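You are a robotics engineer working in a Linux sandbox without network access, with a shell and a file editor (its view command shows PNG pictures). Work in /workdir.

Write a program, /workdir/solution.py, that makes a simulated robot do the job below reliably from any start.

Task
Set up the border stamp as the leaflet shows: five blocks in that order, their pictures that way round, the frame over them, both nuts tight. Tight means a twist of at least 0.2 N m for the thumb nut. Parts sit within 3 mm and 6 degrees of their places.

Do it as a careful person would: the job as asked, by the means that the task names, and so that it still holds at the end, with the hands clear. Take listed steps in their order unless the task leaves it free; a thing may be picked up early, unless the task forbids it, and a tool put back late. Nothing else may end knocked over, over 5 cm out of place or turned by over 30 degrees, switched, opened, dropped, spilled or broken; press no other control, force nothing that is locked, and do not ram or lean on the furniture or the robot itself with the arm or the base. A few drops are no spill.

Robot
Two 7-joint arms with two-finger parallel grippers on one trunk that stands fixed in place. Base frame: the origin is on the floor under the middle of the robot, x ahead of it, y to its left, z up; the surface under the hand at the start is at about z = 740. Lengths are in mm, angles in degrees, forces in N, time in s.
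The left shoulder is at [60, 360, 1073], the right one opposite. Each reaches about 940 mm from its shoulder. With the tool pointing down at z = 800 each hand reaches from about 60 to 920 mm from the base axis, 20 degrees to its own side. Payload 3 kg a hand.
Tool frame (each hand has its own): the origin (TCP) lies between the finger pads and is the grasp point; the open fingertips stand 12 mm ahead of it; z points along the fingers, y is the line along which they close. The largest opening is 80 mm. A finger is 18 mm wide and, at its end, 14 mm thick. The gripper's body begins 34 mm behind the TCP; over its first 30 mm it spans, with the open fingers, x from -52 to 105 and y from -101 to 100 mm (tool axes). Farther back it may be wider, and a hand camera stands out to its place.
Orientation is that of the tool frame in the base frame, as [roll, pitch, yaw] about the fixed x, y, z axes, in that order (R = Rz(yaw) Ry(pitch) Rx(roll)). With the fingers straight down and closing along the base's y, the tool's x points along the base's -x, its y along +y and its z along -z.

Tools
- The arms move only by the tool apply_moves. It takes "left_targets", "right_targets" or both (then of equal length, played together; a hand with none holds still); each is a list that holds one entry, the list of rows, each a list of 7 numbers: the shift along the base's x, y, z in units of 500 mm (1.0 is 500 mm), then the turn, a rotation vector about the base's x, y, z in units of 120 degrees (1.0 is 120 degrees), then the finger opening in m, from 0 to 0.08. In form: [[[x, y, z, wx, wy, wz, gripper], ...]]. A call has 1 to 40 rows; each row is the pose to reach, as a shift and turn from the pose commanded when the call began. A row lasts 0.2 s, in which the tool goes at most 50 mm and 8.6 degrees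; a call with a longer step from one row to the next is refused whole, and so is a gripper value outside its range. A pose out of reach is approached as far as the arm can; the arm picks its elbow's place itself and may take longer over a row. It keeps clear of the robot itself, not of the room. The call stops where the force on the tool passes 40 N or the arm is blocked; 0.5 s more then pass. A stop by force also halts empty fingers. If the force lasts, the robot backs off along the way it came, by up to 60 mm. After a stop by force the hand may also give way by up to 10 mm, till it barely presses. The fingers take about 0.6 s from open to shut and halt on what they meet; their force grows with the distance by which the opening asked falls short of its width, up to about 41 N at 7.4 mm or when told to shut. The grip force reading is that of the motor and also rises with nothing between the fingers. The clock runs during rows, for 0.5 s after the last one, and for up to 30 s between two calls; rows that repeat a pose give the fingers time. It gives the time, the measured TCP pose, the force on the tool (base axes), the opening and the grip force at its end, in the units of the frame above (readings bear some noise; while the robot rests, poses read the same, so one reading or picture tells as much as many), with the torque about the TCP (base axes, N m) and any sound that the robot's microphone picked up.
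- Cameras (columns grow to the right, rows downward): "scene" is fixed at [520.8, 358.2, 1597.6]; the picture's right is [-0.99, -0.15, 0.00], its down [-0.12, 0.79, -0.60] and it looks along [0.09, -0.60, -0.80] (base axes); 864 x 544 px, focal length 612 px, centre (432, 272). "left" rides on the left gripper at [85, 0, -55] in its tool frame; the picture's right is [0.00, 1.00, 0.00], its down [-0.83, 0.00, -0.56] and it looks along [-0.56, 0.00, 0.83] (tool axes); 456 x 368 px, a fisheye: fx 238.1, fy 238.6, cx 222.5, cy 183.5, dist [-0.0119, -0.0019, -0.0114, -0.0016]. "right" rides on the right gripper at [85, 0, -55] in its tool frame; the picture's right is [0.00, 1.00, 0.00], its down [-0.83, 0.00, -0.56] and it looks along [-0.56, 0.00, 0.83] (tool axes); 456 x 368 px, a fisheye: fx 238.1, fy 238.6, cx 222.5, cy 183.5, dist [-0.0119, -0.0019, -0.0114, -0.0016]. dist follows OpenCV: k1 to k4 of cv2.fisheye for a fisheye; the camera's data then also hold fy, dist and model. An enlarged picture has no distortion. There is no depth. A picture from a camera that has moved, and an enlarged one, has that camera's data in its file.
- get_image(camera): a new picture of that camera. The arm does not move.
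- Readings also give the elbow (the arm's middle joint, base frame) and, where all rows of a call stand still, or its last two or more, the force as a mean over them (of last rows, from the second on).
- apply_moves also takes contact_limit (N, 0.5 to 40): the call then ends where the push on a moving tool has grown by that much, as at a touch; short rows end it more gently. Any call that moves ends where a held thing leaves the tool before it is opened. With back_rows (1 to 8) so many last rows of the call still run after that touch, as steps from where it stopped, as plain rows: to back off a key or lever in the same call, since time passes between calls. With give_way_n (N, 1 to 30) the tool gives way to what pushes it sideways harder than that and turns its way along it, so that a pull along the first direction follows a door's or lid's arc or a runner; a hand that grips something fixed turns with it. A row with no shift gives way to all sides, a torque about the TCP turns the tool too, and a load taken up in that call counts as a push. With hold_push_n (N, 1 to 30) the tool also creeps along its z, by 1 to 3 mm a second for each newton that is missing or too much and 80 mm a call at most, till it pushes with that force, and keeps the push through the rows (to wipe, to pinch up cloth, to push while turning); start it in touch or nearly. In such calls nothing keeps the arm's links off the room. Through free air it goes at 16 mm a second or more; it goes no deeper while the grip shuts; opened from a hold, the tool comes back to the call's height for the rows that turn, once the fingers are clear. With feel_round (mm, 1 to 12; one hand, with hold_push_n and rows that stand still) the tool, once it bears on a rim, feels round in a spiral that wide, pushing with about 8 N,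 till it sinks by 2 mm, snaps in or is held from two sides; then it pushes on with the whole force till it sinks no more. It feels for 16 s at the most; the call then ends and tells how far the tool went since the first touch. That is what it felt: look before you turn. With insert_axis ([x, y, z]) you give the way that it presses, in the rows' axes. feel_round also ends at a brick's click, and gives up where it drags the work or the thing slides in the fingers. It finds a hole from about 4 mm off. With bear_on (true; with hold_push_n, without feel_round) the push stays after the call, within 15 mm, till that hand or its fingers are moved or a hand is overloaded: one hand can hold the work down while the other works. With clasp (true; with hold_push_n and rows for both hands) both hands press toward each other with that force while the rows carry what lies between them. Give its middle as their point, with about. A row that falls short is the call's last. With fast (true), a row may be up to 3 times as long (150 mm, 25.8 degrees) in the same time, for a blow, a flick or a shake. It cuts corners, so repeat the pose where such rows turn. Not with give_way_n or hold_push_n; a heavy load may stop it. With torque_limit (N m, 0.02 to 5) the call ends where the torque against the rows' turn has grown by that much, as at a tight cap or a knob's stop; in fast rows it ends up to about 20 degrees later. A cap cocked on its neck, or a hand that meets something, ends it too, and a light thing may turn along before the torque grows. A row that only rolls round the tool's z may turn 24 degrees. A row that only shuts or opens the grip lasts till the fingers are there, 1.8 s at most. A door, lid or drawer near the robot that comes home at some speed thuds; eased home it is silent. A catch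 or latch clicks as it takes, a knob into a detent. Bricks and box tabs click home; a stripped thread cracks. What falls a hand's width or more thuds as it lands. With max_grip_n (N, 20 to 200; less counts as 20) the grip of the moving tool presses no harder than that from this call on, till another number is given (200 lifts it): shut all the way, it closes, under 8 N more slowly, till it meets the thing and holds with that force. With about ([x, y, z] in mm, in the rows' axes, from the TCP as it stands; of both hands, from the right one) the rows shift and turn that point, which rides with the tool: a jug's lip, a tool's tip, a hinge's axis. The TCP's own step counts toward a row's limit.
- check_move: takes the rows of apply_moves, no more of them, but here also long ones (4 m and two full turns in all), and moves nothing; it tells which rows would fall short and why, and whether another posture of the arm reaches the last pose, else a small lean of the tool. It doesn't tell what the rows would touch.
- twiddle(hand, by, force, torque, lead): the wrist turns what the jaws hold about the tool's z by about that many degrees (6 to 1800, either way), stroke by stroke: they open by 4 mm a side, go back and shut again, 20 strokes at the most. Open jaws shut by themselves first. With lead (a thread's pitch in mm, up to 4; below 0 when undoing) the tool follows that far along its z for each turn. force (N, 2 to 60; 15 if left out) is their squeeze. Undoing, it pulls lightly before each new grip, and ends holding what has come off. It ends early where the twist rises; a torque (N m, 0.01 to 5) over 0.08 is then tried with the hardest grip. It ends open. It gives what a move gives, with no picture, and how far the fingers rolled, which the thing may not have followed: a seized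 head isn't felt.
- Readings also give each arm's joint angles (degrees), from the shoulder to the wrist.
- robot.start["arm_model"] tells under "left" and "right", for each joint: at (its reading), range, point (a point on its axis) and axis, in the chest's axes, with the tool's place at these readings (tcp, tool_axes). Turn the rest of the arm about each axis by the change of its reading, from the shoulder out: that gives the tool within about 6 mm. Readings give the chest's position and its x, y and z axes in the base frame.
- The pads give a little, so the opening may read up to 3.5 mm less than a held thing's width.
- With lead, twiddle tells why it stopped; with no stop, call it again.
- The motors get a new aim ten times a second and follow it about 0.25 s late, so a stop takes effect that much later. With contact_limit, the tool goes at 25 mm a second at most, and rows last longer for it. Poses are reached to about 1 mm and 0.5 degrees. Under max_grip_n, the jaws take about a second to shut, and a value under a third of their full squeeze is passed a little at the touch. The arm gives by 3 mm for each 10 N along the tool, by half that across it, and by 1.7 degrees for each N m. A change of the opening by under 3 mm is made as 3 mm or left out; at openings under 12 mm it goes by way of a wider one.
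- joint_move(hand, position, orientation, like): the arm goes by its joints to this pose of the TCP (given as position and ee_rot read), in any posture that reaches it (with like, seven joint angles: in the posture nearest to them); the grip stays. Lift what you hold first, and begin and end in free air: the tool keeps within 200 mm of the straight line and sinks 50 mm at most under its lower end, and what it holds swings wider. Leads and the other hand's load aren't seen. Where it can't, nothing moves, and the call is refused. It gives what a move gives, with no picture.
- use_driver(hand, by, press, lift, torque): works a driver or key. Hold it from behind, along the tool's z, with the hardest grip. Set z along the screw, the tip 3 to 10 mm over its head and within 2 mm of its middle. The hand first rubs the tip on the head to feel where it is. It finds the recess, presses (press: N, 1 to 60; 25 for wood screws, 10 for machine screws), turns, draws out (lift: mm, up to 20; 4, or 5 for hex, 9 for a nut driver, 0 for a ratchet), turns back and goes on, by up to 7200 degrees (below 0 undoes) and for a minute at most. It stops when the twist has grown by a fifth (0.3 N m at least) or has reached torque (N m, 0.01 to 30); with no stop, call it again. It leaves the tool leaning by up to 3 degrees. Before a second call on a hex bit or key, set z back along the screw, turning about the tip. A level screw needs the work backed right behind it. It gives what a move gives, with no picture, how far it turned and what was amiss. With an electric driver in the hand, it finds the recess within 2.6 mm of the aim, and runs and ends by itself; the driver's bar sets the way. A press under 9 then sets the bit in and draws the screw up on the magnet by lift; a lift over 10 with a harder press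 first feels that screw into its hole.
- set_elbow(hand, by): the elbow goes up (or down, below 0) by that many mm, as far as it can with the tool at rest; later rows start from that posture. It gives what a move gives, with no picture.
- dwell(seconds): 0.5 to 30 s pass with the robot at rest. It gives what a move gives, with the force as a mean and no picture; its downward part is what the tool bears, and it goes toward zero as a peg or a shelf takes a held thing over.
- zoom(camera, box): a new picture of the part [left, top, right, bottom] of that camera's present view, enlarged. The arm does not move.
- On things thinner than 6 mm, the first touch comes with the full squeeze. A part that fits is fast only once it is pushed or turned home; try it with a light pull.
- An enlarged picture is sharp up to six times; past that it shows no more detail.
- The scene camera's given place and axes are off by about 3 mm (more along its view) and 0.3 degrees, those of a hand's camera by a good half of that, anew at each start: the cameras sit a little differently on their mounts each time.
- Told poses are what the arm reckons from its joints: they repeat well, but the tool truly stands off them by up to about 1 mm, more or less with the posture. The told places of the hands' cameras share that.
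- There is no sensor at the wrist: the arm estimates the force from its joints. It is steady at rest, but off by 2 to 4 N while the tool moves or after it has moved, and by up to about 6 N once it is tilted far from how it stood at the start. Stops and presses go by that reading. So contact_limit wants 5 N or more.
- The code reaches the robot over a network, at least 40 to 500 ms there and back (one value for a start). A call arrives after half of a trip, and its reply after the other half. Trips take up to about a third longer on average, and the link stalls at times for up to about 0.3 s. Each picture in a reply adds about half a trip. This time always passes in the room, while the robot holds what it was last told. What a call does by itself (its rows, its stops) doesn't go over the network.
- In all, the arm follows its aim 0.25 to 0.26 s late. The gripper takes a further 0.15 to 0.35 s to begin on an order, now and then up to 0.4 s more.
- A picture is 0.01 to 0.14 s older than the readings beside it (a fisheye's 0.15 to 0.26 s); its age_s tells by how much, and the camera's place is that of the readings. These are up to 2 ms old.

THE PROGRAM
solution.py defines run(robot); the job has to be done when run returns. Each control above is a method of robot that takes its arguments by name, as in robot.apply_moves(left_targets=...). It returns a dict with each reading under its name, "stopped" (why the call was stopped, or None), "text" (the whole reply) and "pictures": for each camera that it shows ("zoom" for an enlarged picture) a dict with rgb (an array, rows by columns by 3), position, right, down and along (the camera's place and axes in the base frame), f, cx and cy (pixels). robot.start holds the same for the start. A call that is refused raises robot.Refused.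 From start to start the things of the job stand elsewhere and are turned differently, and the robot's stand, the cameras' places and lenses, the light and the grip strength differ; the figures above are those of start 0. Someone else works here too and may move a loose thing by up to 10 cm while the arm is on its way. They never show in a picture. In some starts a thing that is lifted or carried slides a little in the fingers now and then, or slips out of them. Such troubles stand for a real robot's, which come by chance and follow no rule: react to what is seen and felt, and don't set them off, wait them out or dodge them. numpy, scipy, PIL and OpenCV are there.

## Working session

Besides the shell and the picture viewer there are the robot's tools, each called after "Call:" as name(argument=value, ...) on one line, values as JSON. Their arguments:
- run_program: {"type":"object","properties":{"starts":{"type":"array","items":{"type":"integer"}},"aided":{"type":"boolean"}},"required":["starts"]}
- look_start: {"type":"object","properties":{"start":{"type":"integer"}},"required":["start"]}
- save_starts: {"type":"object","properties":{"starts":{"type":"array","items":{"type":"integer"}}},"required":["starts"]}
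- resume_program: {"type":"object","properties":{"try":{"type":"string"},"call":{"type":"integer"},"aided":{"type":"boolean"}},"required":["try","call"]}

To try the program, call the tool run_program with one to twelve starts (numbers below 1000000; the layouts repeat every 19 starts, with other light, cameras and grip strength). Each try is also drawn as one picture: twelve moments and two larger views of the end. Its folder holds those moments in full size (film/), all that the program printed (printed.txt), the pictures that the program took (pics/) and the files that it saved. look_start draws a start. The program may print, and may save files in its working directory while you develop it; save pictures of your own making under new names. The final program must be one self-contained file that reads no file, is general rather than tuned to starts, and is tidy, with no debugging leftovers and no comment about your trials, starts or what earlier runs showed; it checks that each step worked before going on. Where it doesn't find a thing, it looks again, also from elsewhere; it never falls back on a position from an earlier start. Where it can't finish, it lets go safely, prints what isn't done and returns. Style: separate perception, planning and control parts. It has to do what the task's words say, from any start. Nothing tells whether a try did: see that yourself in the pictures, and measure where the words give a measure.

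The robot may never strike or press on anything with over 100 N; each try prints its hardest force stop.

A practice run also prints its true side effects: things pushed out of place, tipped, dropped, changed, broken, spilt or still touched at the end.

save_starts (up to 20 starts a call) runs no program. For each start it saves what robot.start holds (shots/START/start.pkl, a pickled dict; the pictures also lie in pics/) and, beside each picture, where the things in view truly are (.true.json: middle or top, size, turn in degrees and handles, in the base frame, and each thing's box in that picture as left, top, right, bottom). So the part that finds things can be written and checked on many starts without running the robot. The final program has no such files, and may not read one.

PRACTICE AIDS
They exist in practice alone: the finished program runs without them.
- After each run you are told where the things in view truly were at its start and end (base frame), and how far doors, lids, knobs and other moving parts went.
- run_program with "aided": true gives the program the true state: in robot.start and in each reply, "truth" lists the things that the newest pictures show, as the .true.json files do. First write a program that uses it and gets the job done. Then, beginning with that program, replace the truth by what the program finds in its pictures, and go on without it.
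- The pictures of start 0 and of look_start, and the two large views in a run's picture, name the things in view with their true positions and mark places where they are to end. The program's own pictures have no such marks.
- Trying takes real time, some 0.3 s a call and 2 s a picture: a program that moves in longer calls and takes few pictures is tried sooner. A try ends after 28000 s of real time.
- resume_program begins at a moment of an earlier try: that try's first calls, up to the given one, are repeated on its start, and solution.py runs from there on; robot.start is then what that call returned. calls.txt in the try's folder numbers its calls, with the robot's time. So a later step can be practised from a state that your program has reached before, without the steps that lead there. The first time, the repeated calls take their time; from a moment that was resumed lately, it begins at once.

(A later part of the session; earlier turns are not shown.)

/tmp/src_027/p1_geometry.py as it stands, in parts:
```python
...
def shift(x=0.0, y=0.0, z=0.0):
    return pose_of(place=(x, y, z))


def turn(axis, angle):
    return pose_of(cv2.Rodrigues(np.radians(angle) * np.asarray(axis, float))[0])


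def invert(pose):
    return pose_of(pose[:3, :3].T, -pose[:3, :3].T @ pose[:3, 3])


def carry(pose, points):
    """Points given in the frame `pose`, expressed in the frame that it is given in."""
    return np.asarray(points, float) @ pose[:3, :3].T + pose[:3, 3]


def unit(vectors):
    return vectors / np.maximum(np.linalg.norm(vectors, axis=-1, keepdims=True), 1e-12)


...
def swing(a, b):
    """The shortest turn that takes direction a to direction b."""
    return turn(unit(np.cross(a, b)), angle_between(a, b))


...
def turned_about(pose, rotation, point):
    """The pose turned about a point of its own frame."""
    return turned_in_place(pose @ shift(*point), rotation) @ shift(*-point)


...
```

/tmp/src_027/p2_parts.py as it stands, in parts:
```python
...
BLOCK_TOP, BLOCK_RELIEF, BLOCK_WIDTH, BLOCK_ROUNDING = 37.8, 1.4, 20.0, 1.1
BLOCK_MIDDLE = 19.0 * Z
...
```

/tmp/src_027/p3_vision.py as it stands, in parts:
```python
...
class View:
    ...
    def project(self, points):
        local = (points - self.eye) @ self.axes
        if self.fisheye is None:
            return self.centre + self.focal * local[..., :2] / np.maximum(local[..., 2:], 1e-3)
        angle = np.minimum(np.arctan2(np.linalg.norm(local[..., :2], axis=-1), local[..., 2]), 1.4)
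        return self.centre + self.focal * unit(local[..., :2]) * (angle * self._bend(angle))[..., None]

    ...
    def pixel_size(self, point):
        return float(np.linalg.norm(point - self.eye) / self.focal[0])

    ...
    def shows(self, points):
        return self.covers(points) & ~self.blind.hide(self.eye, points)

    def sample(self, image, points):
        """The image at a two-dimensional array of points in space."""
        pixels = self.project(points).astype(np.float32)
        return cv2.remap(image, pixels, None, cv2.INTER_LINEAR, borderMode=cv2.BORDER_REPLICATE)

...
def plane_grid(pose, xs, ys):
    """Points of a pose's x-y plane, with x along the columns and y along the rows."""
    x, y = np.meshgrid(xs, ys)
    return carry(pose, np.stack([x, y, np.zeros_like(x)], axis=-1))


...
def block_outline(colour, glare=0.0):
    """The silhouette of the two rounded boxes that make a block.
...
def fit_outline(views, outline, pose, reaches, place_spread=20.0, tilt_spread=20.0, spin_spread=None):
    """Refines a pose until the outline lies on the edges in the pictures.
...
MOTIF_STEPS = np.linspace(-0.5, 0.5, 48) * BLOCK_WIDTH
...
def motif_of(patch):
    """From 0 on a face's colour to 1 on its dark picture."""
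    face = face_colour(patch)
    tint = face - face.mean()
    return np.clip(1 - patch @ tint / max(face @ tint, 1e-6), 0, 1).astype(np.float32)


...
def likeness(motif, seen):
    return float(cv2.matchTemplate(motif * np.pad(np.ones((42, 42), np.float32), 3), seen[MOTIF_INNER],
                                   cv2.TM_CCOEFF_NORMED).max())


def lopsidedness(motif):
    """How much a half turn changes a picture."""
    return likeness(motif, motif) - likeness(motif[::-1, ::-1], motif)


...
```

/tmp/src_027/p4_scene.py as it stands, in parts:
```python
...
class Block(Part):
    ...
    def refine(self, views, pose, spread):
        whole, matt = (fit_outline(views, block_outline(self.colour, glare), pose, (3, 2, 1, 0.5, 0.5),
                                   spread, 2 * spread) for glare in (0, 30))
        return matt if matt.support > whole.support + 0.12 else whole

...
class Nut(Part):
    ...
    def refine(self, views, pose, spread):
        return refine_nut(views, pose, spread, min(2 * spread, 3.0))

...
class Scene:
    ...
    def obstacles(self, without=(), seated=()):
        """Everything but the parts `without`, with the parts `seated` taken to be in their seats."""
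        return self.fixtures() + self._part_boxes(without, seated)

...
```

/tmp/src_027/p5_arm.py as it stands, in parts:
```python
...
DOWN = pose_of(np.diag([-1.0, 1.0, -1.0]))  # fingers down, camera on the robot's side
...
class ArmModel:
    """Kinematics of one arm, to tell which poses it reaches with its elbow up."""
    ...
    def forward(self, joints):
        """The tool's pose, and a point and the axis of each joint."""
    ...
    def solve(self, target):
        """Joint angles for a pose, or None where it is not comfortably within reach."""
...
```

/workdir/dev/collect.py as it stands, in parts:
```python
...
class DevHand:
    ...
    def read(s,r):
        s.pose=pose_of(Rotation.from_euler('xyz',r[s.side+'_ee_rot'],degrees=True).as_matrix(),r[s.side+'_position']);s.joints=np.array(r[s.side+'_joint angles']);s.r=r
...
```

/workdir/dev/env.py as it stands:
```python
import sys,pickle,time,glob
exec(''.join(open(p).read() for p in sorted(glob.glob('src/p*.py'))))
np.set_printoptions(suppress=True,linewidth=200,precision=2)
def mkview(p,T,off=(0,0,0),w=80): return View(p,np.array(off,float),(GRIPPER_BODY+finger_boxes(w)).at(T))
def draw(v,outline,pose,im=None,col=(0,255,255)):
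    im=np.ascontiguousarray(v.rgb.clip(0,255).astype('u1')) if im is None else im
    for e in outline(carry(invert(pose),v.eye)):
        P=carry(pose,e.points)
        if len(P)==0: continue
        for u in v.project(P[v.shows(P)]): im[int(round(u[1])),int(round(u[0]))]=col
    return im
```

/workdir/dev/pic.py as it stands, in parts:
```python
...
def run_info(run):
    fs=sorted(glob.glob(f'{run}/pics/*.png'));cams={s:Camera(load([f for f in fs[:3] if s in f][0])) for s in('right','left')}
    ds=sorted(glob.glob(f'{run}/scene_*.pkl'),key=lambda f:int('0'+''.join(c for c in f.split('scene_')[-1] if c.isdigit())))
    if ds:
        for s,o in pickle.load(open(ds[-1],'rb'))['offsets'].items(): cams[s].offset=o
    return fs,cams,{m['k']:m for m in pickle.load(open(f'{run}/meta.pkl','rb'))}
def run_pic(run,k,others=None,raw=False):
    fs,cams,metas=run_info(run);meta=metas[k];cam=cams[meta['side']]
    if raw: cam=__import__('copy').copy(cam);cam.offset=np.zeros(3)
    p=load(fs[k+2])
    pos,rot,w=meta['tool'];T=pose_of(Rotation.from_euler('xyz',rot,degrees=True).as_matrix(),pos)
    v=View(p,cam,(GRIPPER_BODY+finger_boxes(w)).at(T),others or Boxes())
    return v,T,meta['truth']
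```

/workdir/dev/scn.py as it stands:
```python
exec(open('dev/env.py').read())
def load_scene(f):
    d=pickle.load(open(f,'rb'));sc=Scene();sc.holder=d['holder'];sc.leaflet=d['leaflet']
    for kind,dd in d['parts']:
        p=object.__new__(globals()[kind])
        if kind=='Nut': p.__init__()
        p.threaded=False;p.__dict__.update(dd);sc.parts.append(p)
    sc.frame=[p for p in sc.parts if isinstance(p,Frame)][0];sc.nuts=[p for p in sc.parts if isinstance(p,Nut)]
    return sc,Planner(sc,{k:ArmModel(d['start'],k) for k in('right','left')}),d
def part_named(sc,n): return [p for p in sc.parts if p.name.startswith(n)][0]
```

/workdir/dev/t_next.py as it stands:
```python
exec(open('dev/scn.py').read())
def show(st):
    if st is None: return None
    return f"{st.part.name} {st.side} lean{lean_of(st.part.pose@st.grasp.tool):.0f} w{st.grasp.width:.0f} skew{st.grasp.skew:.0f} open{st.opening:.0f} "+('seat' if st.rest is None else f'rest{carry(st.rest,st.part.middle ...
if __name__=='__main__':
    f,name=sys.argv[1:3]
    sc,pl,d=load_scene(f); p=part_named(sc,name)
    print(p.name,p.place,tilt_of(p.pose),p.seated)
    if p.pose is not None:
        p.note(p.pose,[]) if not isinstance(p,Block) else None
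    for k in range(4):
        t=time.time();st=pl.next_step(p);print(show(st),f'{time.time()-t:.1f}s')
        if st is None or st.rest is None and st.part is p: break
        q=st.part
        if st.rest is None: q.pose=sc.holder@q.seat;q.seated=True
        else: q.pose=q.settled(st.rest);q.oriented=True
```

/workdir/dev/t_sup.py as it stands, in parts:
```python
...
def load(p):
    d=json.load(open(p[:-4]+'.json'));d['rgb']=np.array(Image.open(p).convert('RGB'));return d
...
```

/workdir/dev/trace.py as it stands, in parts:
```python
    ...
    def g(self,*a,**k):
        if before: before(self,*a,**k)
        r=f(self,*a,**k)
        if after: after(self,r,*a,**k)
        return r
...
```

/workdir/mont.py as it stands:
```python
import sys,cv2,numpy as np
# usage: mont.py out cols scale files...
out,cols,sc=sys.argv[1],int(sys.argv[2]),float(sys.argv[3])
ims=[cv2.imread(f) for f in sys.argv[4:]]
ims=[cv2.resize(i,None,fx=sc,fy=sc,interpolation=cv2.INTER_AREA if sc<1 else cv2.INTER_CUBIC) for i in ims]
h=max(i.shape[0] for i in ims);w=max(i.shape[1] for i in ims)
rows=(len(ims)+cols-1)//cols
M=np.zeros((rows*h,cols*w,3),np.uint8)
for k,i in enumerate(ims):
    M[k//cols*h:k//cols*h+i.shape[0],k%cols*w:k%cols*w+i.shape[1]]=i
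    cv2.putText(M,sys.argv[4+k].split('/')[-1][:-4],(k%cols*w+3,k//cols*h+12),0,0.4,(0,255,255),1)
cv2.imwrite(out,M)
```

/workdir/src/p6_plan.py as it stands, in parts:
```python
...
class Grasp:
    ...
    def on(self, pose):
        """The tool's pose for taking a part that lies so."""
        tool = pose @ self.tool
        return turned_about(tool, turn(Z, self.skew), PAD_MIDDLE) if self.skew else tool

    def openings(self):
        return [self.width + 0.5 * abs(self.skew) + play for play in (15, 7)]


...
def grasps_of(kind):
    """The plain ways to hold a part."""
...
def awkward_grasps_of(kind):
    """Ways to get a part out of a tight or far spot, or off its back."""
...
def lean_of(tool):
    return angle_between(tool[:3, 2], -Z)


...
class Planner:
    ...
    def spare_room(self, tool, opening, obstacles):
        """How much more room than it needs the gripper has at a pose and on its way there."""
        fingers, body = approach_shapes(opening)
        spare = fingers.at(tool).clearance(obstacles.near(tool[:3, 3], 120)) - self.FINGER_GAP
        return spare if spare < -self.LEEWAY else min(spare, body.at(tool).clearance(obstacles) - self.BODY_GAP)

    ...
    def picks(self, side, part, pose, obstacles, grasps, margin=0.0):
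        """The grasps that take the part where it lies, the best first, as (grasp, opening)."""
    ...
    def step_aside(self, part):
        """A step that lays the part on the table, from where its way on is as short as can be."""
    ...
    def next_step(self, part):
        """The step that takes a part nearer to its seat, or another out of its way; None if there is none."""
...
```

```bash
cd /workdir && cat dev/pm.sh dev/pic.py; bash dev/pm.sh runs/028_start44 4 0.6 9 13 38 39 40 41 42 44
```

```text
#!/bin/bash
# pm.sh run cols scale k... -> tmp.png
r=$1;c=$2;s=$3;shift 3
f=($(ls runs/$r/pics/*.png|sort));l=()
for k in "$@"; do l+=(${f[$((k+2))]}); done
python3 mont.py tmp.png $c $s "${l[@]}"
exec(open('dev/scn.py').read())
from dev.util import load
from functools import lru_cache
@lru_cache(None)
def run_info(run):
    fs=sorted(glob.glob(f'{run}/pics/*.png'));cams={s:Camera(load([f for f in fs[:3] if s in f][0])) for s in('right','left')}
    ds=sorted(glob.glob(f'{run}/scene_*.pkl'),key=lambda f:int('0'+''.join(c for c in f.split('scene_')[-1] if c.isdigit())))
    if ds:
        for s,o in pickle.load(open(ds[-1],'rb'))['offsets'].items(): cams[s].offset=o
    return fs,cams,{m['k']:m for m in pickle.load(open(f'{run}/meta.pkl','rb'))}
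def run_pic(run,k,others=None,raw=False):
    fs,cams,metas=run_info(run);meta=metas[k];cam=cams[meta['side']]
    if raw: cam=__import__('copy').copy(cam);cam.offset=np.zeros(3)
    p=load(fs[k+2])
    pos,rot,w=meta['tool'];T=pose_of(Rotation.from_euler('xyz',rot,degrees=True).as_matrix(),pos)
    v=View(p,cam,(GRIPPER_BODY+finger_boxes(w)).at(T),others or Boxes())
    return v,T,meta['truth']ls: cannot access 'runs/runs/028_start44/pics/*.png': No such file or directory
Traceback (most recent call last):
  File "/workdir/mont.py", line 6, in <module>
    h=max(i.shape[0] for i in ims);w=max(i.shape[1] for i in ims)
ValueError: max() iterable argument is empty
```

View /workdir/tmp.png

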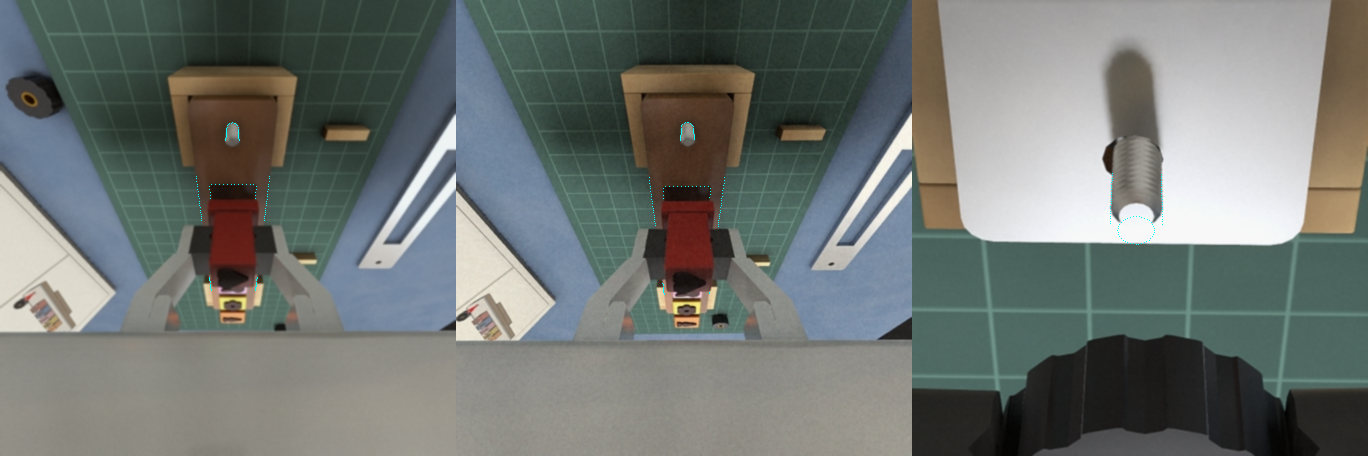

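```bash
cd /workdir && bash dev/pm.sh 028_start44 4 0.7 9 13 38 39 40 41 42 44
```

```text
(no output)
```

View /workdir/tmp.png

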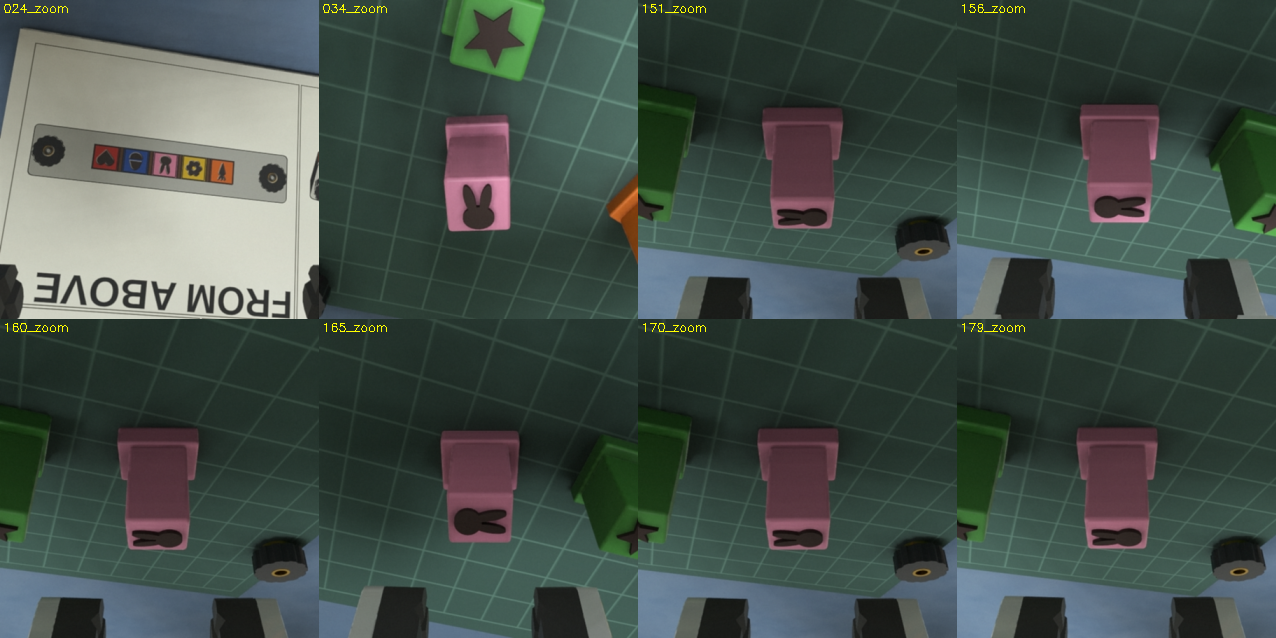

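```bash
cd /workdir && cat > dev/t_way.py <<'EOF'
"""collect (view,pose,motif) for non-reversible standing blocks -> /tmp/way_N.pkl"""
exec(open('dev/pic.py').read())
import re
out=[]
for run in sys.argv[2:]:
    sc,pl,d=load_scene(run+'/scene_survey.pkl')
    for line in open(run+'/out.txt'):
        m=re.match(r'\[\d+ p(\d+) t\d+\]  see (\w+) block',line)
        if not m or 'NOT' in line or m[2] in('yellow','green'): continue
        k=int(m[1]);p=part_named(sc,m[2]);v,T,truth=run_pic(run,k)
        t=[t for t in truth if t['name'].startswith(m[2])]
        if not t or t[0]['tilt']>3: continue
        t=t[0];pose=shift(*t['centre'])@turn(Z,t['yaw'])@shift(z=-19.6)
        fit=p.refine([v],pose,0.7)
        if fit.support<0.75: continue
        pose=turned_about(fit.pose,swing(fit.pose[:3,2],Z),p.middle)
        eye=carry(invert(pose),v.eye)-BLOCK_TOP*Z
        grid=plane_grid(pose@shift(z=BLOCK_TOP+BLOCK_RELIEF),MOTIF_STEPS,MOTIF_STEPS)
        if unit(eye)[2]<.3 or not v.shows(grid[8:-7:8,8:-7:8].reshape(-1,3)).all(): continue
        out.append(dict(run=run,k=k,colour=m[2],eye=eye,patch=v.sample(v.rgb,grid),motif=p.motif,px=v.pixel_size(grid[24,24])))
pickle.dump(out,open(f'/tmp/way_{sys.argv[1]}.pkl','wb'));print(len(out))
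EOF
export PYTHONPATH=.; (OMP_NUM_THREADS=1 python3 dev/t_way.py 1 runs/027_start* & OMP_NUM_THREADS=1 python3 dev/t_way.py 2 runs/028_start*; wait)
cat > /tmp/t6.py <<'EOF'
exec(open('dev/env.py').read())
D=sum((pickle.load(open(f'/tmp/way_{n}.pkl','rb')) for n in(1,2)),[])
def score(d):
    eye,motif=d['eye'],d['motif'];seen=motif_of(d['patch'])
    wall=BLOCK_RELIEF*eye[1::-1]/eye[2]*48/20
    u,r=(likeness(np.max([ndimage.shift(p,wall*part,order=1) for part in(0,.5,1)],axis=0),seen) for p in(motif,motif[::-1,::-1]))
    return (u-r)/lopsidedness(motif),max(u,r)
S=np.array([score(d) for d in D]);E=np.array([unit(d['eye'])[2] for d in D]);C=np.array([d['colour'] for d in D])
for c in('orange','pink','blue','red'):
    for a,b in((.3,.45),(.45,.55),(.55,.65),(.65,.8),(.8,1)):
        m=(C==c)&(E>=a)&(E<b)
        if m.any(): print(c,a,m.sum(),np.percentile(S[m,0],(0,5,50)).round(2),'like',np.percentile(S[m,1],(0,50)).round(2))
for d,s,e in zip(D,S,E):
    if s[0]<0.1: print(d['run'],d['k'],d['colour'],round(e,2),s.round(2))
EOF
python3 /tmp/t6.py
```

```text
Traceback (most recent call last):
  File "/workdir/dev/t_way.py", line 2, in <module>
    exec(open('dev/pic.py').read())
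    ~~~~^^^^^^^^^^^^^^^^^^^^^^^^^^^
  File "<string>", line 1, in <module>
  File "<string>", line 1, in <module>
  File "<string>", line 2, in <module>
  File "<string>", line 8, in <module>
ModuleNotFoundError: No module named 'cv2'
Traceback (most recent call last):
  File "/workdir/dev/t_way.py", line 2, in <module>
    exec(open('dev/pic.py').read())
    ~~~~^^^^^^^^^^^^^^^^^^^^^^^^^^^
  File "<string>", line 1, in <module>
  File "<string>", line 1, in <module>
  File "<string>", line 2, in <module>
  File "<string>", line 8, in <module>
ModuleNotFoundError: No module named 'cv2'
Traceback (most recent call last):
  File "/tmp/t6.py", line 1, in <module>
    exec(open('dev/env.py').read())
    ~~~~^^^^^^^^^^^^^^^^^^^^^^^^^^^
  File "<string>", line 2, in <module>
  File "<string>", line 8, in <module>
ModuleNotFoundError: No module named 'cv2'
```

```bash
cd /workdir && sed -i '1i import sys;sys.path.append(".")' dev/pic.py; (OMP_NUM_THREADS=1 python3 dev/t_way.py 1 runs/027_start* & OMP_NUM_THREADS=1 python3 dev/t_way.py 2 runs/028_start*; wait); python3 /tmp/t6.py
```

```text
206
218
orange 0.65 45 [0.31 0.48 0.85] like [0.84 0.94]
orange 0.8 54 [0.54 0.98 1.18] like [0.91 0.97]
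pink 0.3 2 [0.32 0.32 0.32] like [0.87 0.9 ]
pink 0.45 5 [-0.55 -0.54 -0.49] like [0.36 0.46]
pink 0.55 5 [0.35 0.38 0.47] like [0.7  0.76]
pink 0.65 42 [0.41 0.47 0.68] like [0.84 0.88]
pink 0.8 52 [0.74 0.79 0.96] like [0.93 0.97]
blue 0.3 1 [0.38 0.38 0.38] like [0.78 0.78]
blue 0.55 4 [1.06 1.08 1.25] like [0.83 0.92]
blue 0.65 38 [0.64 0.83 1.09] like [0.7  0.93]
blue 0.8 70 [0.75 0.84 1.  ] like [0.94 0.97]
red 0.45 2 [1.11 1.11 1.13] like [0.79 0.79]
red 0.55 1 [0.86 0.86 0.86] like [0.82 0.82]
red 0.65 37 [0.63 0.9  1.04] like [0.85 0.92]
red 0.8 66 [0.92 0.95 1.04] like [0.93 0.97]
runs/028_start44 38 pink 0.48 [-0.48  0.47]
runs/028_start44 40 pink 0.47 [-0.55  0.44]
runs/028_start44 42 pink 0.48 [-0.49  0.46]
runs/028_start44 44 pink 0.48 [-0.5   0.46]
runs/028_start45 39 pink 0.45 [-0.23  0.36]
```

```bash
cd /workdir && ls runs/028_start50/film; python3 mont.py tmp.png 2 0.8 $(ls runs/028_start50/film/*.png | sed -n '9,12p'); sed -n 136,150p runs/028_start50/calls.txt | tr '\n' ';'; grep -h "STEP.* left lean" runs/02[678]_*/out.txt | sed 's/.*STEP//' | sort | uniq -c
```

```text
00_0s.png
01_20s.png
02_39s.png
03_63s.png
04_80s.png
05_102s.png
06_122s.png
07_144s.png
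08_171s.png
09_215s.png
10_261s.png
11_292s.png
136 221.0 s apply_moves;137 225.5 s apply_moves;138 225.6 s zoom;139 226.1 s zoom;140 230.8 s apply_moves;141 231.6 s apply_moves;142 235.8 s joint_move;143 242.4 s apply_moves;144 247.0 s apply_moves;145 249.8 s apply_moves;146 249.9 s zoom;147 251.7 s apply_moves;148 252.9 s apply_moves;149 254.1 s apply_moves;150 255.3 s apply_moves;      1  blue block left lean12 w20 skew0 open35 rest[513. 150. 762.] tilt20
      1  blue block left lean13 w20 skew0 open35 rest[513. 150. 762.] tilt20
      1  blue block left lean18 w20 skew0 open35 rest[512. 100. 751.] tilt92
      1  blue block left lean18 w20 skew0 open35 rest[513. 100. 751.] tilt92
      1  blue block left lean30 w39 skew12 open60 rest[512.   1. 753.] tilt98
      1  blue block left lean38 w28 skew-24 open47 rest[512.  51. 751.] tilt92
      4  frame left lean1 w44 skew0 open59 rest[ 463. -247.  742.] tilt0
      2  pink block left lean38 w20 skew0 open35 rest[ 464. -399.  763.] tilt25
      1  pink block left lean39 w20 skew0 open27 rest[ 413. -347.  763.] tilt25
      1  red block left lean0 w20 skew0 open35 rest[510.  98. 759.] tilt0
      1  red block left lean0 w20 skew0 open35 rest[512. 101. 759.] tilt0
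      1  red block left lean0 w20 skew0 open35 rest[513. 101. 759.] tilt0
      2  red block left lean12 w20 skew0 open35 rest[513. 151. 762.] tilt20
```

View /workdir/tmp.png

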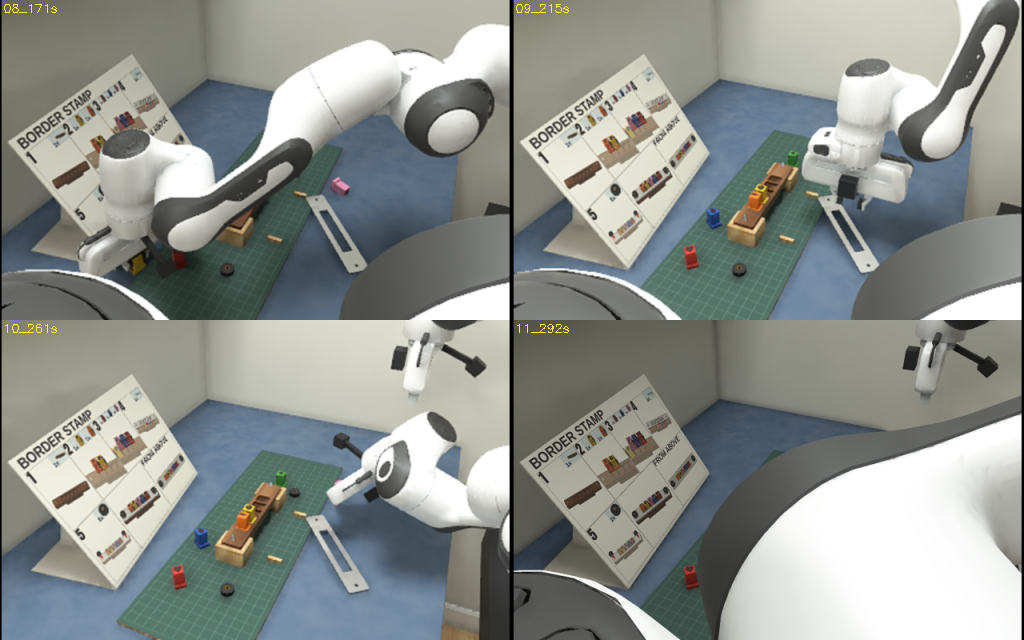

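```bash
cd /workdir && grep -A9 "STEP frame" runs/028_start50/out.txt | cut -c1-150 | head -24; cat > /tmp/t7.py <<'EOF'
__name__='x';exec(open('dev/t_next.py').read())
sc,pl,d=load_scene('runs/028_start50/scene_survey.pkl')
print(show(pl.step_aside(sc.frame)))
sc,pl,d=load_scene('runs/028_start50/scene_142.pkl');p=part_named(sc,'pink');print(p.pose)
print(show(pl.next_step(p)))
pl.arms={'right':pl.arms['right']}
print(show(pl.next_step(p)))
ob=sc.obstacles(without=[p])
print([(round(lean_of(g.on(p.pose))),round(lean_of(g.tool))) for g,o in pl.picks('right',p,p.pose,ob,grasps_of(Block))])
EOF
python3 /tmp/t7.py
```

```text
[45 p21 t80] STEP frame right lean8 w44 skew0 open59 rest[ 463. -250.  752.] tilt5
[49 p22 t96]  see frame 1 r1.00 [ 566. -248.  759.] err[0.4 0.8 0. ] yaw0 tilt0/0 
[56 p22 t108]  picked w 43.4
[57 p23 t108]  load h0.99 [0.6 0.4] err[ 0.8  0.5 -0.4] yaw0 tilt0/0 w 43.4
[59 p24 t110]  load h0.99 [0.7 0.2] err[ 0.8 -0.1 -0.5] yaw0 tilt5/5 w 43.4
[64 p24 t119]  lowered -2.5
[66 p24 t122] STEP orange block right lean0 w20 skew0 open35 seat
[68 p25 t126]  see orange block 1 r1.00 [ 745. -322.  766.] err[-0.2  1.1 -0.5] yaw0 tilt0/0 
[75 p25 t137]  picked w 19.6
[76 p26 t137]  load h1.00 [0.4 0.5] err[-0.2  1.  -0.4] yaw1 tilt0/0 w 19.6
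frame right lean8 w44 skew0 open59 rest[ 463. -250.  752.] tilt5 yaw-50
[[   0.38    0.13   -0.92  505.81]
 [   0.92   -0.06    0.38 -401.68]
 [  -0.01   -0.99   -0.14  755.22]
 [   0.      0.      0.      1.  ]]
pink block left lean38 w20 skew0 open35 rest[ 464. -399.  763.] tilt25 yaw-112
pink block right lean2 w20 skew0 open35 rest[ 464. -399.  752.] tilt98 yaw168
[(2, 100), (2, 100), (2, 100), (2, 100), (2, 100), (2, 100), (12, 110), (12, 110), (2, 100), (2, 100), (2, 100), (2, 100), (12, 110), (12, 110), (12, 110), (12, 110), (2, 100), (2, 100), (22, 120), (12, 110), (12, 110), (22, 120), (12, 110), (12, 110), (22, 120), (22, 120), (22, 120), (22, 120), (32, 130), (32, 130)]
```

```bash
cd /workdir && cat > /tmp/t8.py <<'EOF'
__name__='x';exec(open('dev/t_next.py').read())
sc,pl,d=load_scene('runs/028_start50/scene_survey.pkl')
arm=pl.arms['right']
for x in (400,430,460,490,520,560):
    print(x,[None if (j:=arm.solve(shift(x,y,755)@turn(Z,90)@DOWN)) is None else int(j[5]) for y in range(-550,101,50)])
print(arm.solve(shift(520,-250,755)@turn(Z,90)@DOWN),arm.forward(arm.solve(shift(520,-250,755)@turn(Z,90)@DOWN))[1])
M=ArmModel.JOINT_MARGIN;ArmModel.JOINT_MARGIN=M*0
for x in (400,430,460,490):
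    print(x,[None if (j:=arm.solve(shift(x,y,755)@turn(Z,90)@DOWN)) is None else (int(j[4]),int(j[5])) for y in range(-550,101,50)])
for lean in(0,20,40,55):
    print(lean,[None if (j:=arm.solve(shift(490,-394,755)@turn(Z,20)@turn(Y,lean)@DOWN)) is None else j.round()],[None if (j:=arm.solve(shift(490,-394,755)@turn(Z,20)@turn(Y,-lean)@DOWN)) is None else j.round()])
EOF
python3 /tmp/t8.py
```

```text
400 [None, None, None, None, None, None, None, None, None, 8, 11, 15, 19, 23]
430 [7, None, None, None, None, None, None, None, 8, 10, 14, 17, 21, 25]
460 [9, 7, None, None, None, None, 7, 8, 10, 13, 16, 20, 23, 28]
490 [12, 10, 9, 8, 8, 9, 10, 11, 13, 16, 19, 22, 26, 30]
520 [15, 13, 12, 11, 11, 12, 13, 14, 16, 19, 21, 25, 29, 33]
560 [19, 17, 16, 16, 16, 16, 17, 18, 20, 22, 25, 29, 32, 37]
[ 13.43  27.03  -0.   139.82  -0.01  13.15 -76.54] [[  60.24 -359.98 1073.2 ]
 [  60.24 -359.98 1073.2 ]
 [ 199.94 -326.62 1354.67]
 [ 271.38 -309.46 1317.2 ]
 [ 434.48 -270.48  962.09]
 [ 434.48 -270.48  962.09]
 [ 520.08 -250.02  855.  ]]
400 [(0, 4), (0, 1), (0, 0), (0, 0), (0, -1), (0, 0), (0, 0), (0, 2), (0, 5), (0, 8), (0, 11), (0, 15), (0, 19), (0, 23)]
430 [(0, 7), (0, 4), (0, 3), (0, 2), (0, 2), (0, 2), (0, 3), (0, 5), (0, 8), (0, 10), (0, 14), (0, 17), (0, 21), (0, 25)]
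460 [(0, 9), (0, 7), (0, 6), (0, 5), (0, 5), (0, 5), (0, 7), (0, 8), (0, 10), (0, 13), (0, 16), (0, 20), (0, 23), (0, 28)]
490 [(0, 12), (0, 10), (0, 9), (0, 8), (0, 8), (0, 9), (0, 10), (0, 11), (0, 13), (0, 16), (0, 19), (0, 22), (0, 26), (0, 30)]
0 [array([ -5.,  24.,  -0., 147.,  -0.,   9., -25.])] [array([ -5.,  24.,  -0., 147.,  -0.,   9., -25.])]
20 [array([ -2.,  27.,  -0., 135., -12.,  37., -12.])] [array([-22.,  30.,   8., 154., -22., -21., -14.])]
40 [array([  0.,  35.,  -0., 120., -14.,  64.,  -9.])] [array([  -7.,   24.,    0.,  144.,  145.,   30., -169.])]
55 [array([  2.,  44.,   0., 107., -15.,  83.,  -9.])] [array([ -12.,   26.,   -0.,  150.,  146.,   51., -177.])]
```

```bash
cd /workdir && grep -l "fell short" runs/02[1-8]_*/out.txt; cat > /tmp/t9.py <<'EOF'
__name__='x';exec(open('dev/t_next.py').read())
sc,pl,d=load_scene(sorted(glob.glob('runs/028_start55/scene_1[0-9]*.pkl'))[2]);p=part_named(sc,'orange');print(p.pose,carry(invert(sc.leaflet),p.place))
ob=sc.obstacles(without=[p]);arm=pl.arms['right'];res=[]
for g in grasps_of(Block)+awkward_grasps_of(Block):
    T=g.on(p.pose)
    if lean_of(T)>88 or abs(T[2,1])>.5: continue
    behind=carry(T,(0,0,-arm.wrist_behind))-arm.shoulder;along=behind@T[:3,2];across=np.sqrt(behind@behind-along**2)-arm.wrist_beside
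    s=np.hypot(along,across)
    if s<730: res.append((round(s),round(lean_of(T)),g.width,g.skew,round(pl.spare_room(T,g.openings()[1],ob),1),arm.solve(T) is not None,round(T[2,0],1)))
print(sorted(r for r in res if r[4]>-2)[:20]);print(sorted(res)[:5])
EOF
python3 /tmp/t9.py; python3 mont.py tmp.png 2 1 $(ls runs/028_start55/film/*.png | sed -n '7p;12p')
```

```text
runs/021_start1/out.txt
runs/021_start10/out.txt
runs/028_start50/out.txt
[[  -0.01   -1.     -0.07  957.54]
 [  -0.04    0.07   -1.   -367.59]
 [   1.     -0.     -0.04  751.65]
 [   0.      0.      0.      1.  ]] [284.35  15.52 -10.64]
[(718, 50, 39.199999999999996, 12, 0.8, False, np.float64(0.8)), (719, 50, 39.199999999999996, 0, 0.9, False, np.float64(0.8)), (720, 50, 39.199999999999996, 24, 0.6, False, np.float64(0.8)), (721, 40, 39.199999999999996, 0, 0.7, False, np.float64(0.6)), (721, 50, 39.199999999999996, 0, -1.0, False, np.float64(0.8)), (721, 50, 39.199999999999996, 12, -1.2, False, np.float64(0.8)), (722, 40, 39.199999999999996, 12, 1.6, False, np.float64(0.6)), (723, 50, 39.199999999999996, 24, -1.3, False, np.float64(0.8)), (725, 40, 39.199999999999996, 12, -0.7, False, np.float64(0.6)), (725, 80, 39.199999999999996, 24, -1.6, False, np.float64(-1.0)), (725, 80, 39.199999999999996, 24, -1.6, False, np.float64(1.0)), (727, 40, 39.199999999999996, 24, 1.5, False, np.float64(0.6)), (729, 40, 39.199999999999996, 24, -0.8, False, np.float64(0.6))]
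[(718, 50, 39.199999999999996, -12, -41.2, False, np.float64(-0.8)), (718, 50, 39.199999999999996, -12, -11.8, False, np.float64(0.8)), (718, 50, 39.199999999999996, 12, -41.2, False, np.float64(-0.8)), (718, 50, 39.199999999999996, 12, 0.8, False, np.float64(0.8)), (718, 60, 39.199999999999996, -24, -60.4, False, np.float64(-0.9))]
```

View /workdir/tmp.png

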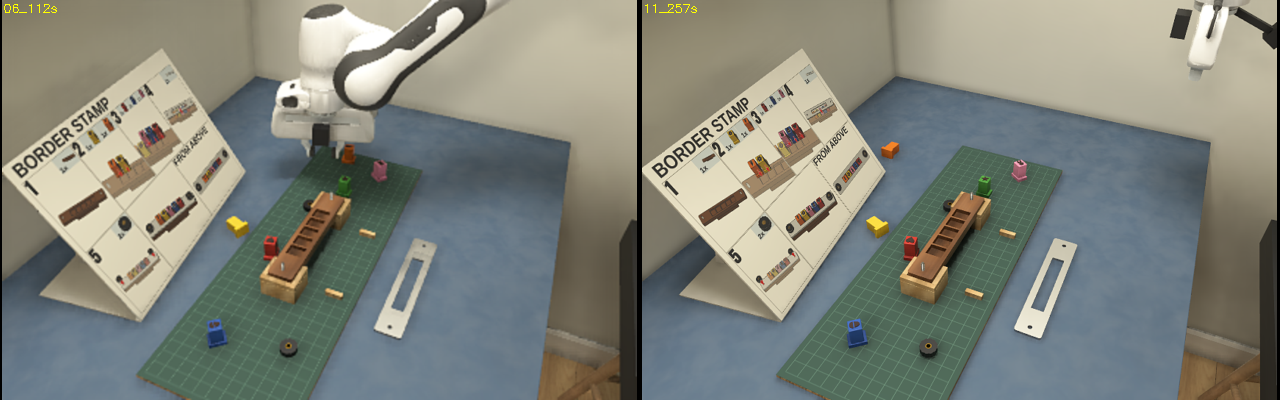

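```bash
cd /workdir && grep -B26 -A12 "does not go" runs/028_start48/out.txt | cut -c1-130 | grep -v "see \(fr\|or\|ye\)"; grep -h lowered runs/02[78]_*/out.txt | awk '{v=$NF; b=(v<-1.5?"<-1.5":v<0?"-1.5..0":v<1?"0..1":v<2.5?"1..2.5":">2.5"); c[b]++} END{for(k in c)print k,c[k]}'; grep "lowered [3-9]\|lowered [1-9][0-9]" runs/02[78]_*/out.txt
```

```text
[125 p37 t209]  load h1.00 [1.2 0.2] err[-0.3 -0.4 -0.3] yaw0 tilt0/0 w 19.5
[127 p38 t213]  load h1.00 [0.8 0. ] err[ 0.1 -1.  -0.4] yaw0 tilt0/0 w 19.5
[132 p39 t220]  load h0.99 [0.9 0. ] err[-0.3 -1.3 -1.2] yaw0 tilt0/0 w 19.5
[133 p40 t220]   _measure_holder 0.96 [ 697.8 -149.8  792.8] -89.9 [([698.0, -149.0], -90.0)]
[138 p40 t227]  lowered -0.8
[141 p41 t231] STEP pink block right lean10 w20 skew0 open27 seat
[144 p42 t238]  see pink block 1 r1.00 [ 762. -237.  766.] err[-0.4 -0.5 -0.3] yaw-0 tilt0/0 
[151 p42 t250]  picked w 19.2
[152 p43 t250]  load h0.96 [2.1 0.2] err[-0.7 -0.2  0.8] yaw-0 tilt0/1 w 19.2
[155 p44 t257]  load h0.92 [ 8.1 18. ] err[0.4 0.8 0.9] yaw-1 tilt18/1 w 19.2
[157 p45 t260]  load h0.97 [0.9 0.1] err[0.3 0.4 1.8] yaw-0 tilt0/18 w 19.2
[162 p46 t266]  load h1.00 [0.2 0. ] err[0.6 0.1 0.6] yaw-1 tilt0/18 w 19.2
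[163 p47 t266]   _measure_holder 0.80 [ 697.6 -150.   792.8] -89.8 [([698.0, -149.0], -90.0)]
[168 p47 t274]  lowered 6.6
[169 p47 t291]  feel ['the right tool went since the first touch: [0.9, 4.1, -3.2]']
[172 p48 t294]  load h1.00 [0.1 0. ] err[0.1 0.3 1.4] yaw0 tilt0/19 w 19.2
[177 p49 t300]  load h1.00 [0.3 0. ] err[0.1 0.8 0.7] yaw0 tilt0/19 w 19.2
[178 p50 t300]   _measure_holder 0.77 [ 698.  -151.6  792.8] -89.7 [([698.0, -150.0], -90.0)]
[183 p50 t308]  lowered 6.4
[184 p50 t325]  feel ['the right tool went since the first touch: [1.1, 0.1, -0.3]']
[187 p51 t329]  load h1.00 [0.2 0. ] err[0.1 0.1 1.4] yaw0 tilt0/18 w 19.2
[192 p52 t335]  load h1.00 [0.3 0. ] err[0.4 0.3 1.1] yaw0 tilt0/18 w 19.2
[193 p53 t335]   _measure_holder 0.82 [ 698.9 -152.1  792.8] -90.0 [([699.0, -151.0], -90.0)]
[198 p53 t342]  lowered 6.3
[199 p53 t359]  feel ['the right tool went since the first touch: [0.1, 2.7, -2.9]']
[200 p53 t361] MISHAP the pink block does not go into its seat
[203 p54 t366]  load h1.00 [0.4 0. ] err[0.3 0.3 0.6] yaw-0 tilt0/19 w 19.2
[208 p54 t375]  lowered 3.3
[215 p56 t387]   _view_holder 0.55 0.82 0.81 0.59 0.59 [ 697.  -159.   792.8] -88.0 [([699.0, -154.0], -90.0)]
[215 p56 t387]   find_holder  [ 698.5 -154.4  792.8] -89.7 [([699.0, -154.0], -90.0)]
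[217 p57 t390]  see pink block 1 r0.00 l0.97 [ 514. -360.  759.] err[-0.4 -0.5 -0.1] yaw-0 tilt0/0 
[217 p57 t390] STEP pink block right lean0 w20 skew0 open35 seat
[219 p58 t394]  see pink block 1 r1.00 [ 514. -360.  759.] err[ 0.3 -0.9 -0.4] yaw-0 tilt0/0 
[226 p58 t406]  picked w 19.5
[227 p59 t406]  load h1.00 [0.8 0.3] err[-0.2 -0.9 -0.8] yaw-0 tilt0/0 w 19.5
[229 p60 t410]  load h0.96 [0.7 0. ] err[-0.  -1.  -0.5] yaw0 tilt0/0 w 19.5
[234 p61 t416]  load h1.00 [0.7 0. ] err[ 0.5 -1.2 -0.3] yaw0 tilt0/0 w 19.5
[235 p62 t416]   _measure_holder 0.98 [ 698.7 -154.5  792.8] -89.9 [([699.0, -154.0], -90.0)]
1..2.5 2
-1.5..0 160
<-1.5 4
>2.5 12
0..1 87
runs/027_start0/out.txt:[216 p58 t310]  lowered 5.8
runs/027_start1/out.txt:[105 p32 t161]  lowered 3.8
runs/027_start4/out.txt:[430 p108 t930]  lowered 4.4
runs/027_start9/out.txt:[189 p51 t314]  lowered 6.2
runs/028_start42/out.txt:[137 p39 t235]  lowered 6.2
runs/028_start48/out.txt:[168 p47 t274]  lowered 6.6
runs/028_start48/out.txt:[183 p50 t308]  lowered 6.4
runs/028_start48/out.txt:[198 p53 t342]  lowered 6.3
runs/028_start48/out.txt:[208 p54 t375]  lowered 3.3
runs/028_start50/out.txt:[116 p35 t192]  lowered 5.5
runs/028_start53/out.txt:[253 p65 t402]  lowered 5.7
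runs/028_start56/out.txt:[262 p67 t404]  lowered 6.5
```

```bash
cd /workdir && python3 - <<'EOF'
import re,glob
n=0
for f in sorted(glob.glob('runs/02[678]_*/out.txt')):
    part='';prev=0
    for l in open(f):
        if 'STEP' in l: part=l.split('STEP')[1][:28];prev=0
        m=re.search(r'p(\d+) t\d+\]  load (.*?)\[ *([\d.]+) +([\d.]+) *\] err(\[.*\]) yaw(-?\d+) tilt(\d+)/(\d+)',l)
        if m:
            n+=1;e=abs(int(m[7])-int(m[8]))
            if (e>3 and not prev) or float(m[4])>3 or float(m[3])>3.5: print(f[5:16],'p'+m[1],part,m[2],m[3],m[4],m[5],m[7],m[8])
            prev=e>3
print(n)
EOF
bash dev/pm.sh 028_start48 4 0.7 43 44 45 46
```

```text
026_start1/ p78  red block right lean0 w20 s h1.00  13. 6. [-1.5 -0.5 -0.7] 6 4
026_start10 p28  orange block right lean0 w2 h0.98  0.6 6. [-0.   0.7 -1.1] 6 0
026_start11 p38  pink block right lean10 w20 h0.98  1.1 6. [-0.9 -0.2 -0.8] 6 0
026_start2/ p22  frame right lean3 w44 skew0 h0.95  0.5 3.2 [-0.3  0.6  0.6] 1 0
026_start2/ p45  blue block right lean10 w20 h1.00  1.6 6. [-1.6  0.8 -2. ] 6 0
027_start0/ p45  blue block right lean10 w20 h0.98  0.7 6. [ 1.   0.8 -0.9] 6 0
027_start1/ p29  orange block right lean10 w h1.00  4.6 6. [-0.4  0.5 -0.9] 6 1
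027_start13 p32  yellow block right lean10 w h0.95  1.6 6. [ 1.   0.9 -0.5] 6 0
027_start13 p34  yellow block right lean10 w h0.97  1.1 6. [ 1.   0.4 -0.3] 6 6
027_start18 p72  blue block right lean10 w20 h1.00  1.4 6. [ 0.2  1.9 -1.8] 6 0
027_start2/ p43  blue block right lean10 w20 h0.96  1.3 6. [-1.4 -0.2 -1.7] 6 0
028_start39 p51  blue block right lean0 w20  h0.96  1.4 6. [-0.8 -0.2 -0.8] 6 1
028_start42 p61  blue block right lean0 w20  h0.85  17.4 0.2 [0.9 0.3 2. ] 0 4
028_start42 p67  blue block right lean10 w20 h1.00  1.9 6. [ 0.1  1.7 -1.7] 6 0
028_start42 p91  frame right lean2 w44 skew0 h0.99  4.3 4.3 [-0.2  0.1 -0.4] 4 4
028_start48 p44  pink block right lean10 w20 h0.92  8.1 18. [0.4 0.8 0.9] 18 1
028_start50 p44  pink block left lean38 w20  h0.90  6.4 6. [ 1.4 -1.2 -0.6] 92 90
028_start52 p43  pink block right lean0 w20  h0.96  1.3 6. [-0.5 -1.8 -1.2] 6 1
1115
```

View /workdir/tmp.png

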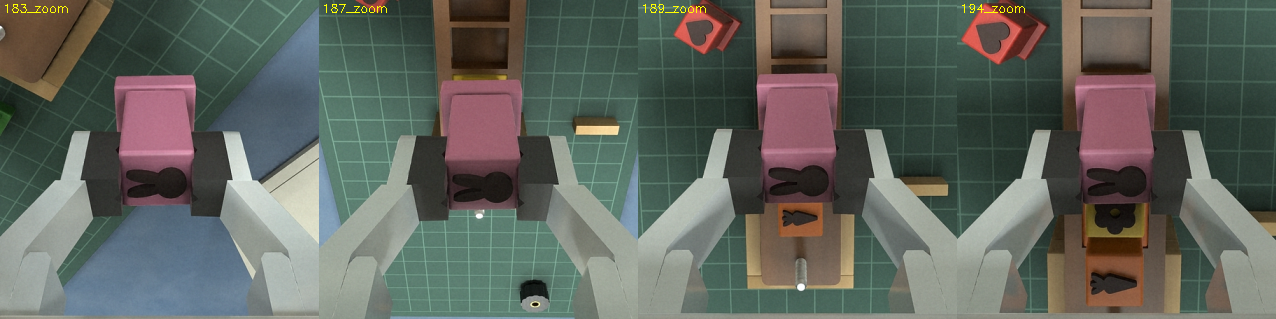

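```bash
cd /workdir && cat > dev/t_held_data.py <<'EOF'
"""in-hand pictures of upright blocks -> /tmp/held.pkl list of (run,k,colour,truth pose)"""
exec(open('dev/pic.py').read())
import re
out=[]
for run in sorted(glob.glob('runs/02[678]_start*')):
    metas=run_info(run)[2]
    for l in open(run+'/out.txt'):
        if 'STEP' in l: name=l.split('STEP')[1].split()[:2]
        m=re.match(r'\[\d+ p(\d+) t\d+\]  load',l)
        if m and name[1]=='block':
            k=int(m[1]);t=[t for t in metas[k]['truth'] if t['name'].startswith(name[0])]
            if t and t[0]['tilt']<=1: out.append((run,k,name[0],shift(*t[0]['centre'])@turn(Z,t[0]['yaw'])@shift(z=-19.6)))
pickle.dump(out,open('/tmp/held.pkl','wb'));print(len(out))
EOF
python3 dev/t_held_data.py
cat > /tmp/t10.py <<'EOF'
exec(open('dev/pic.py').read())
D=pickle.load(open('/tmp/held.pkl','rb'))
rng=np.random.default_rng(0);ims=[]
for i in rng.choice(len(D),12,replace=False):
    run,k,c,pose=D[i];v,T,_=run_pic(run,k)
    f=fit_outline([v],block_outline(c,35),pose,(3,2,1,.5,.5),3,.3)
    im=draw(v,block_outline(c,35),f.pose)
    u=v.project(carry(f.pose,BLOCK_MIDDLE)).astype(int);x,y=np.clip(u,[90,130],[366,326])
    ims.append(im[y-130:y+130,x-90:x+90])
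cv2.imwrite('tmp.png',np.vstack([np.hstack(ims[:6]),np.hstack(ims[6:])])[...,::-1])
EOF
python3 /tmp/t10.py
```

```text
630
```

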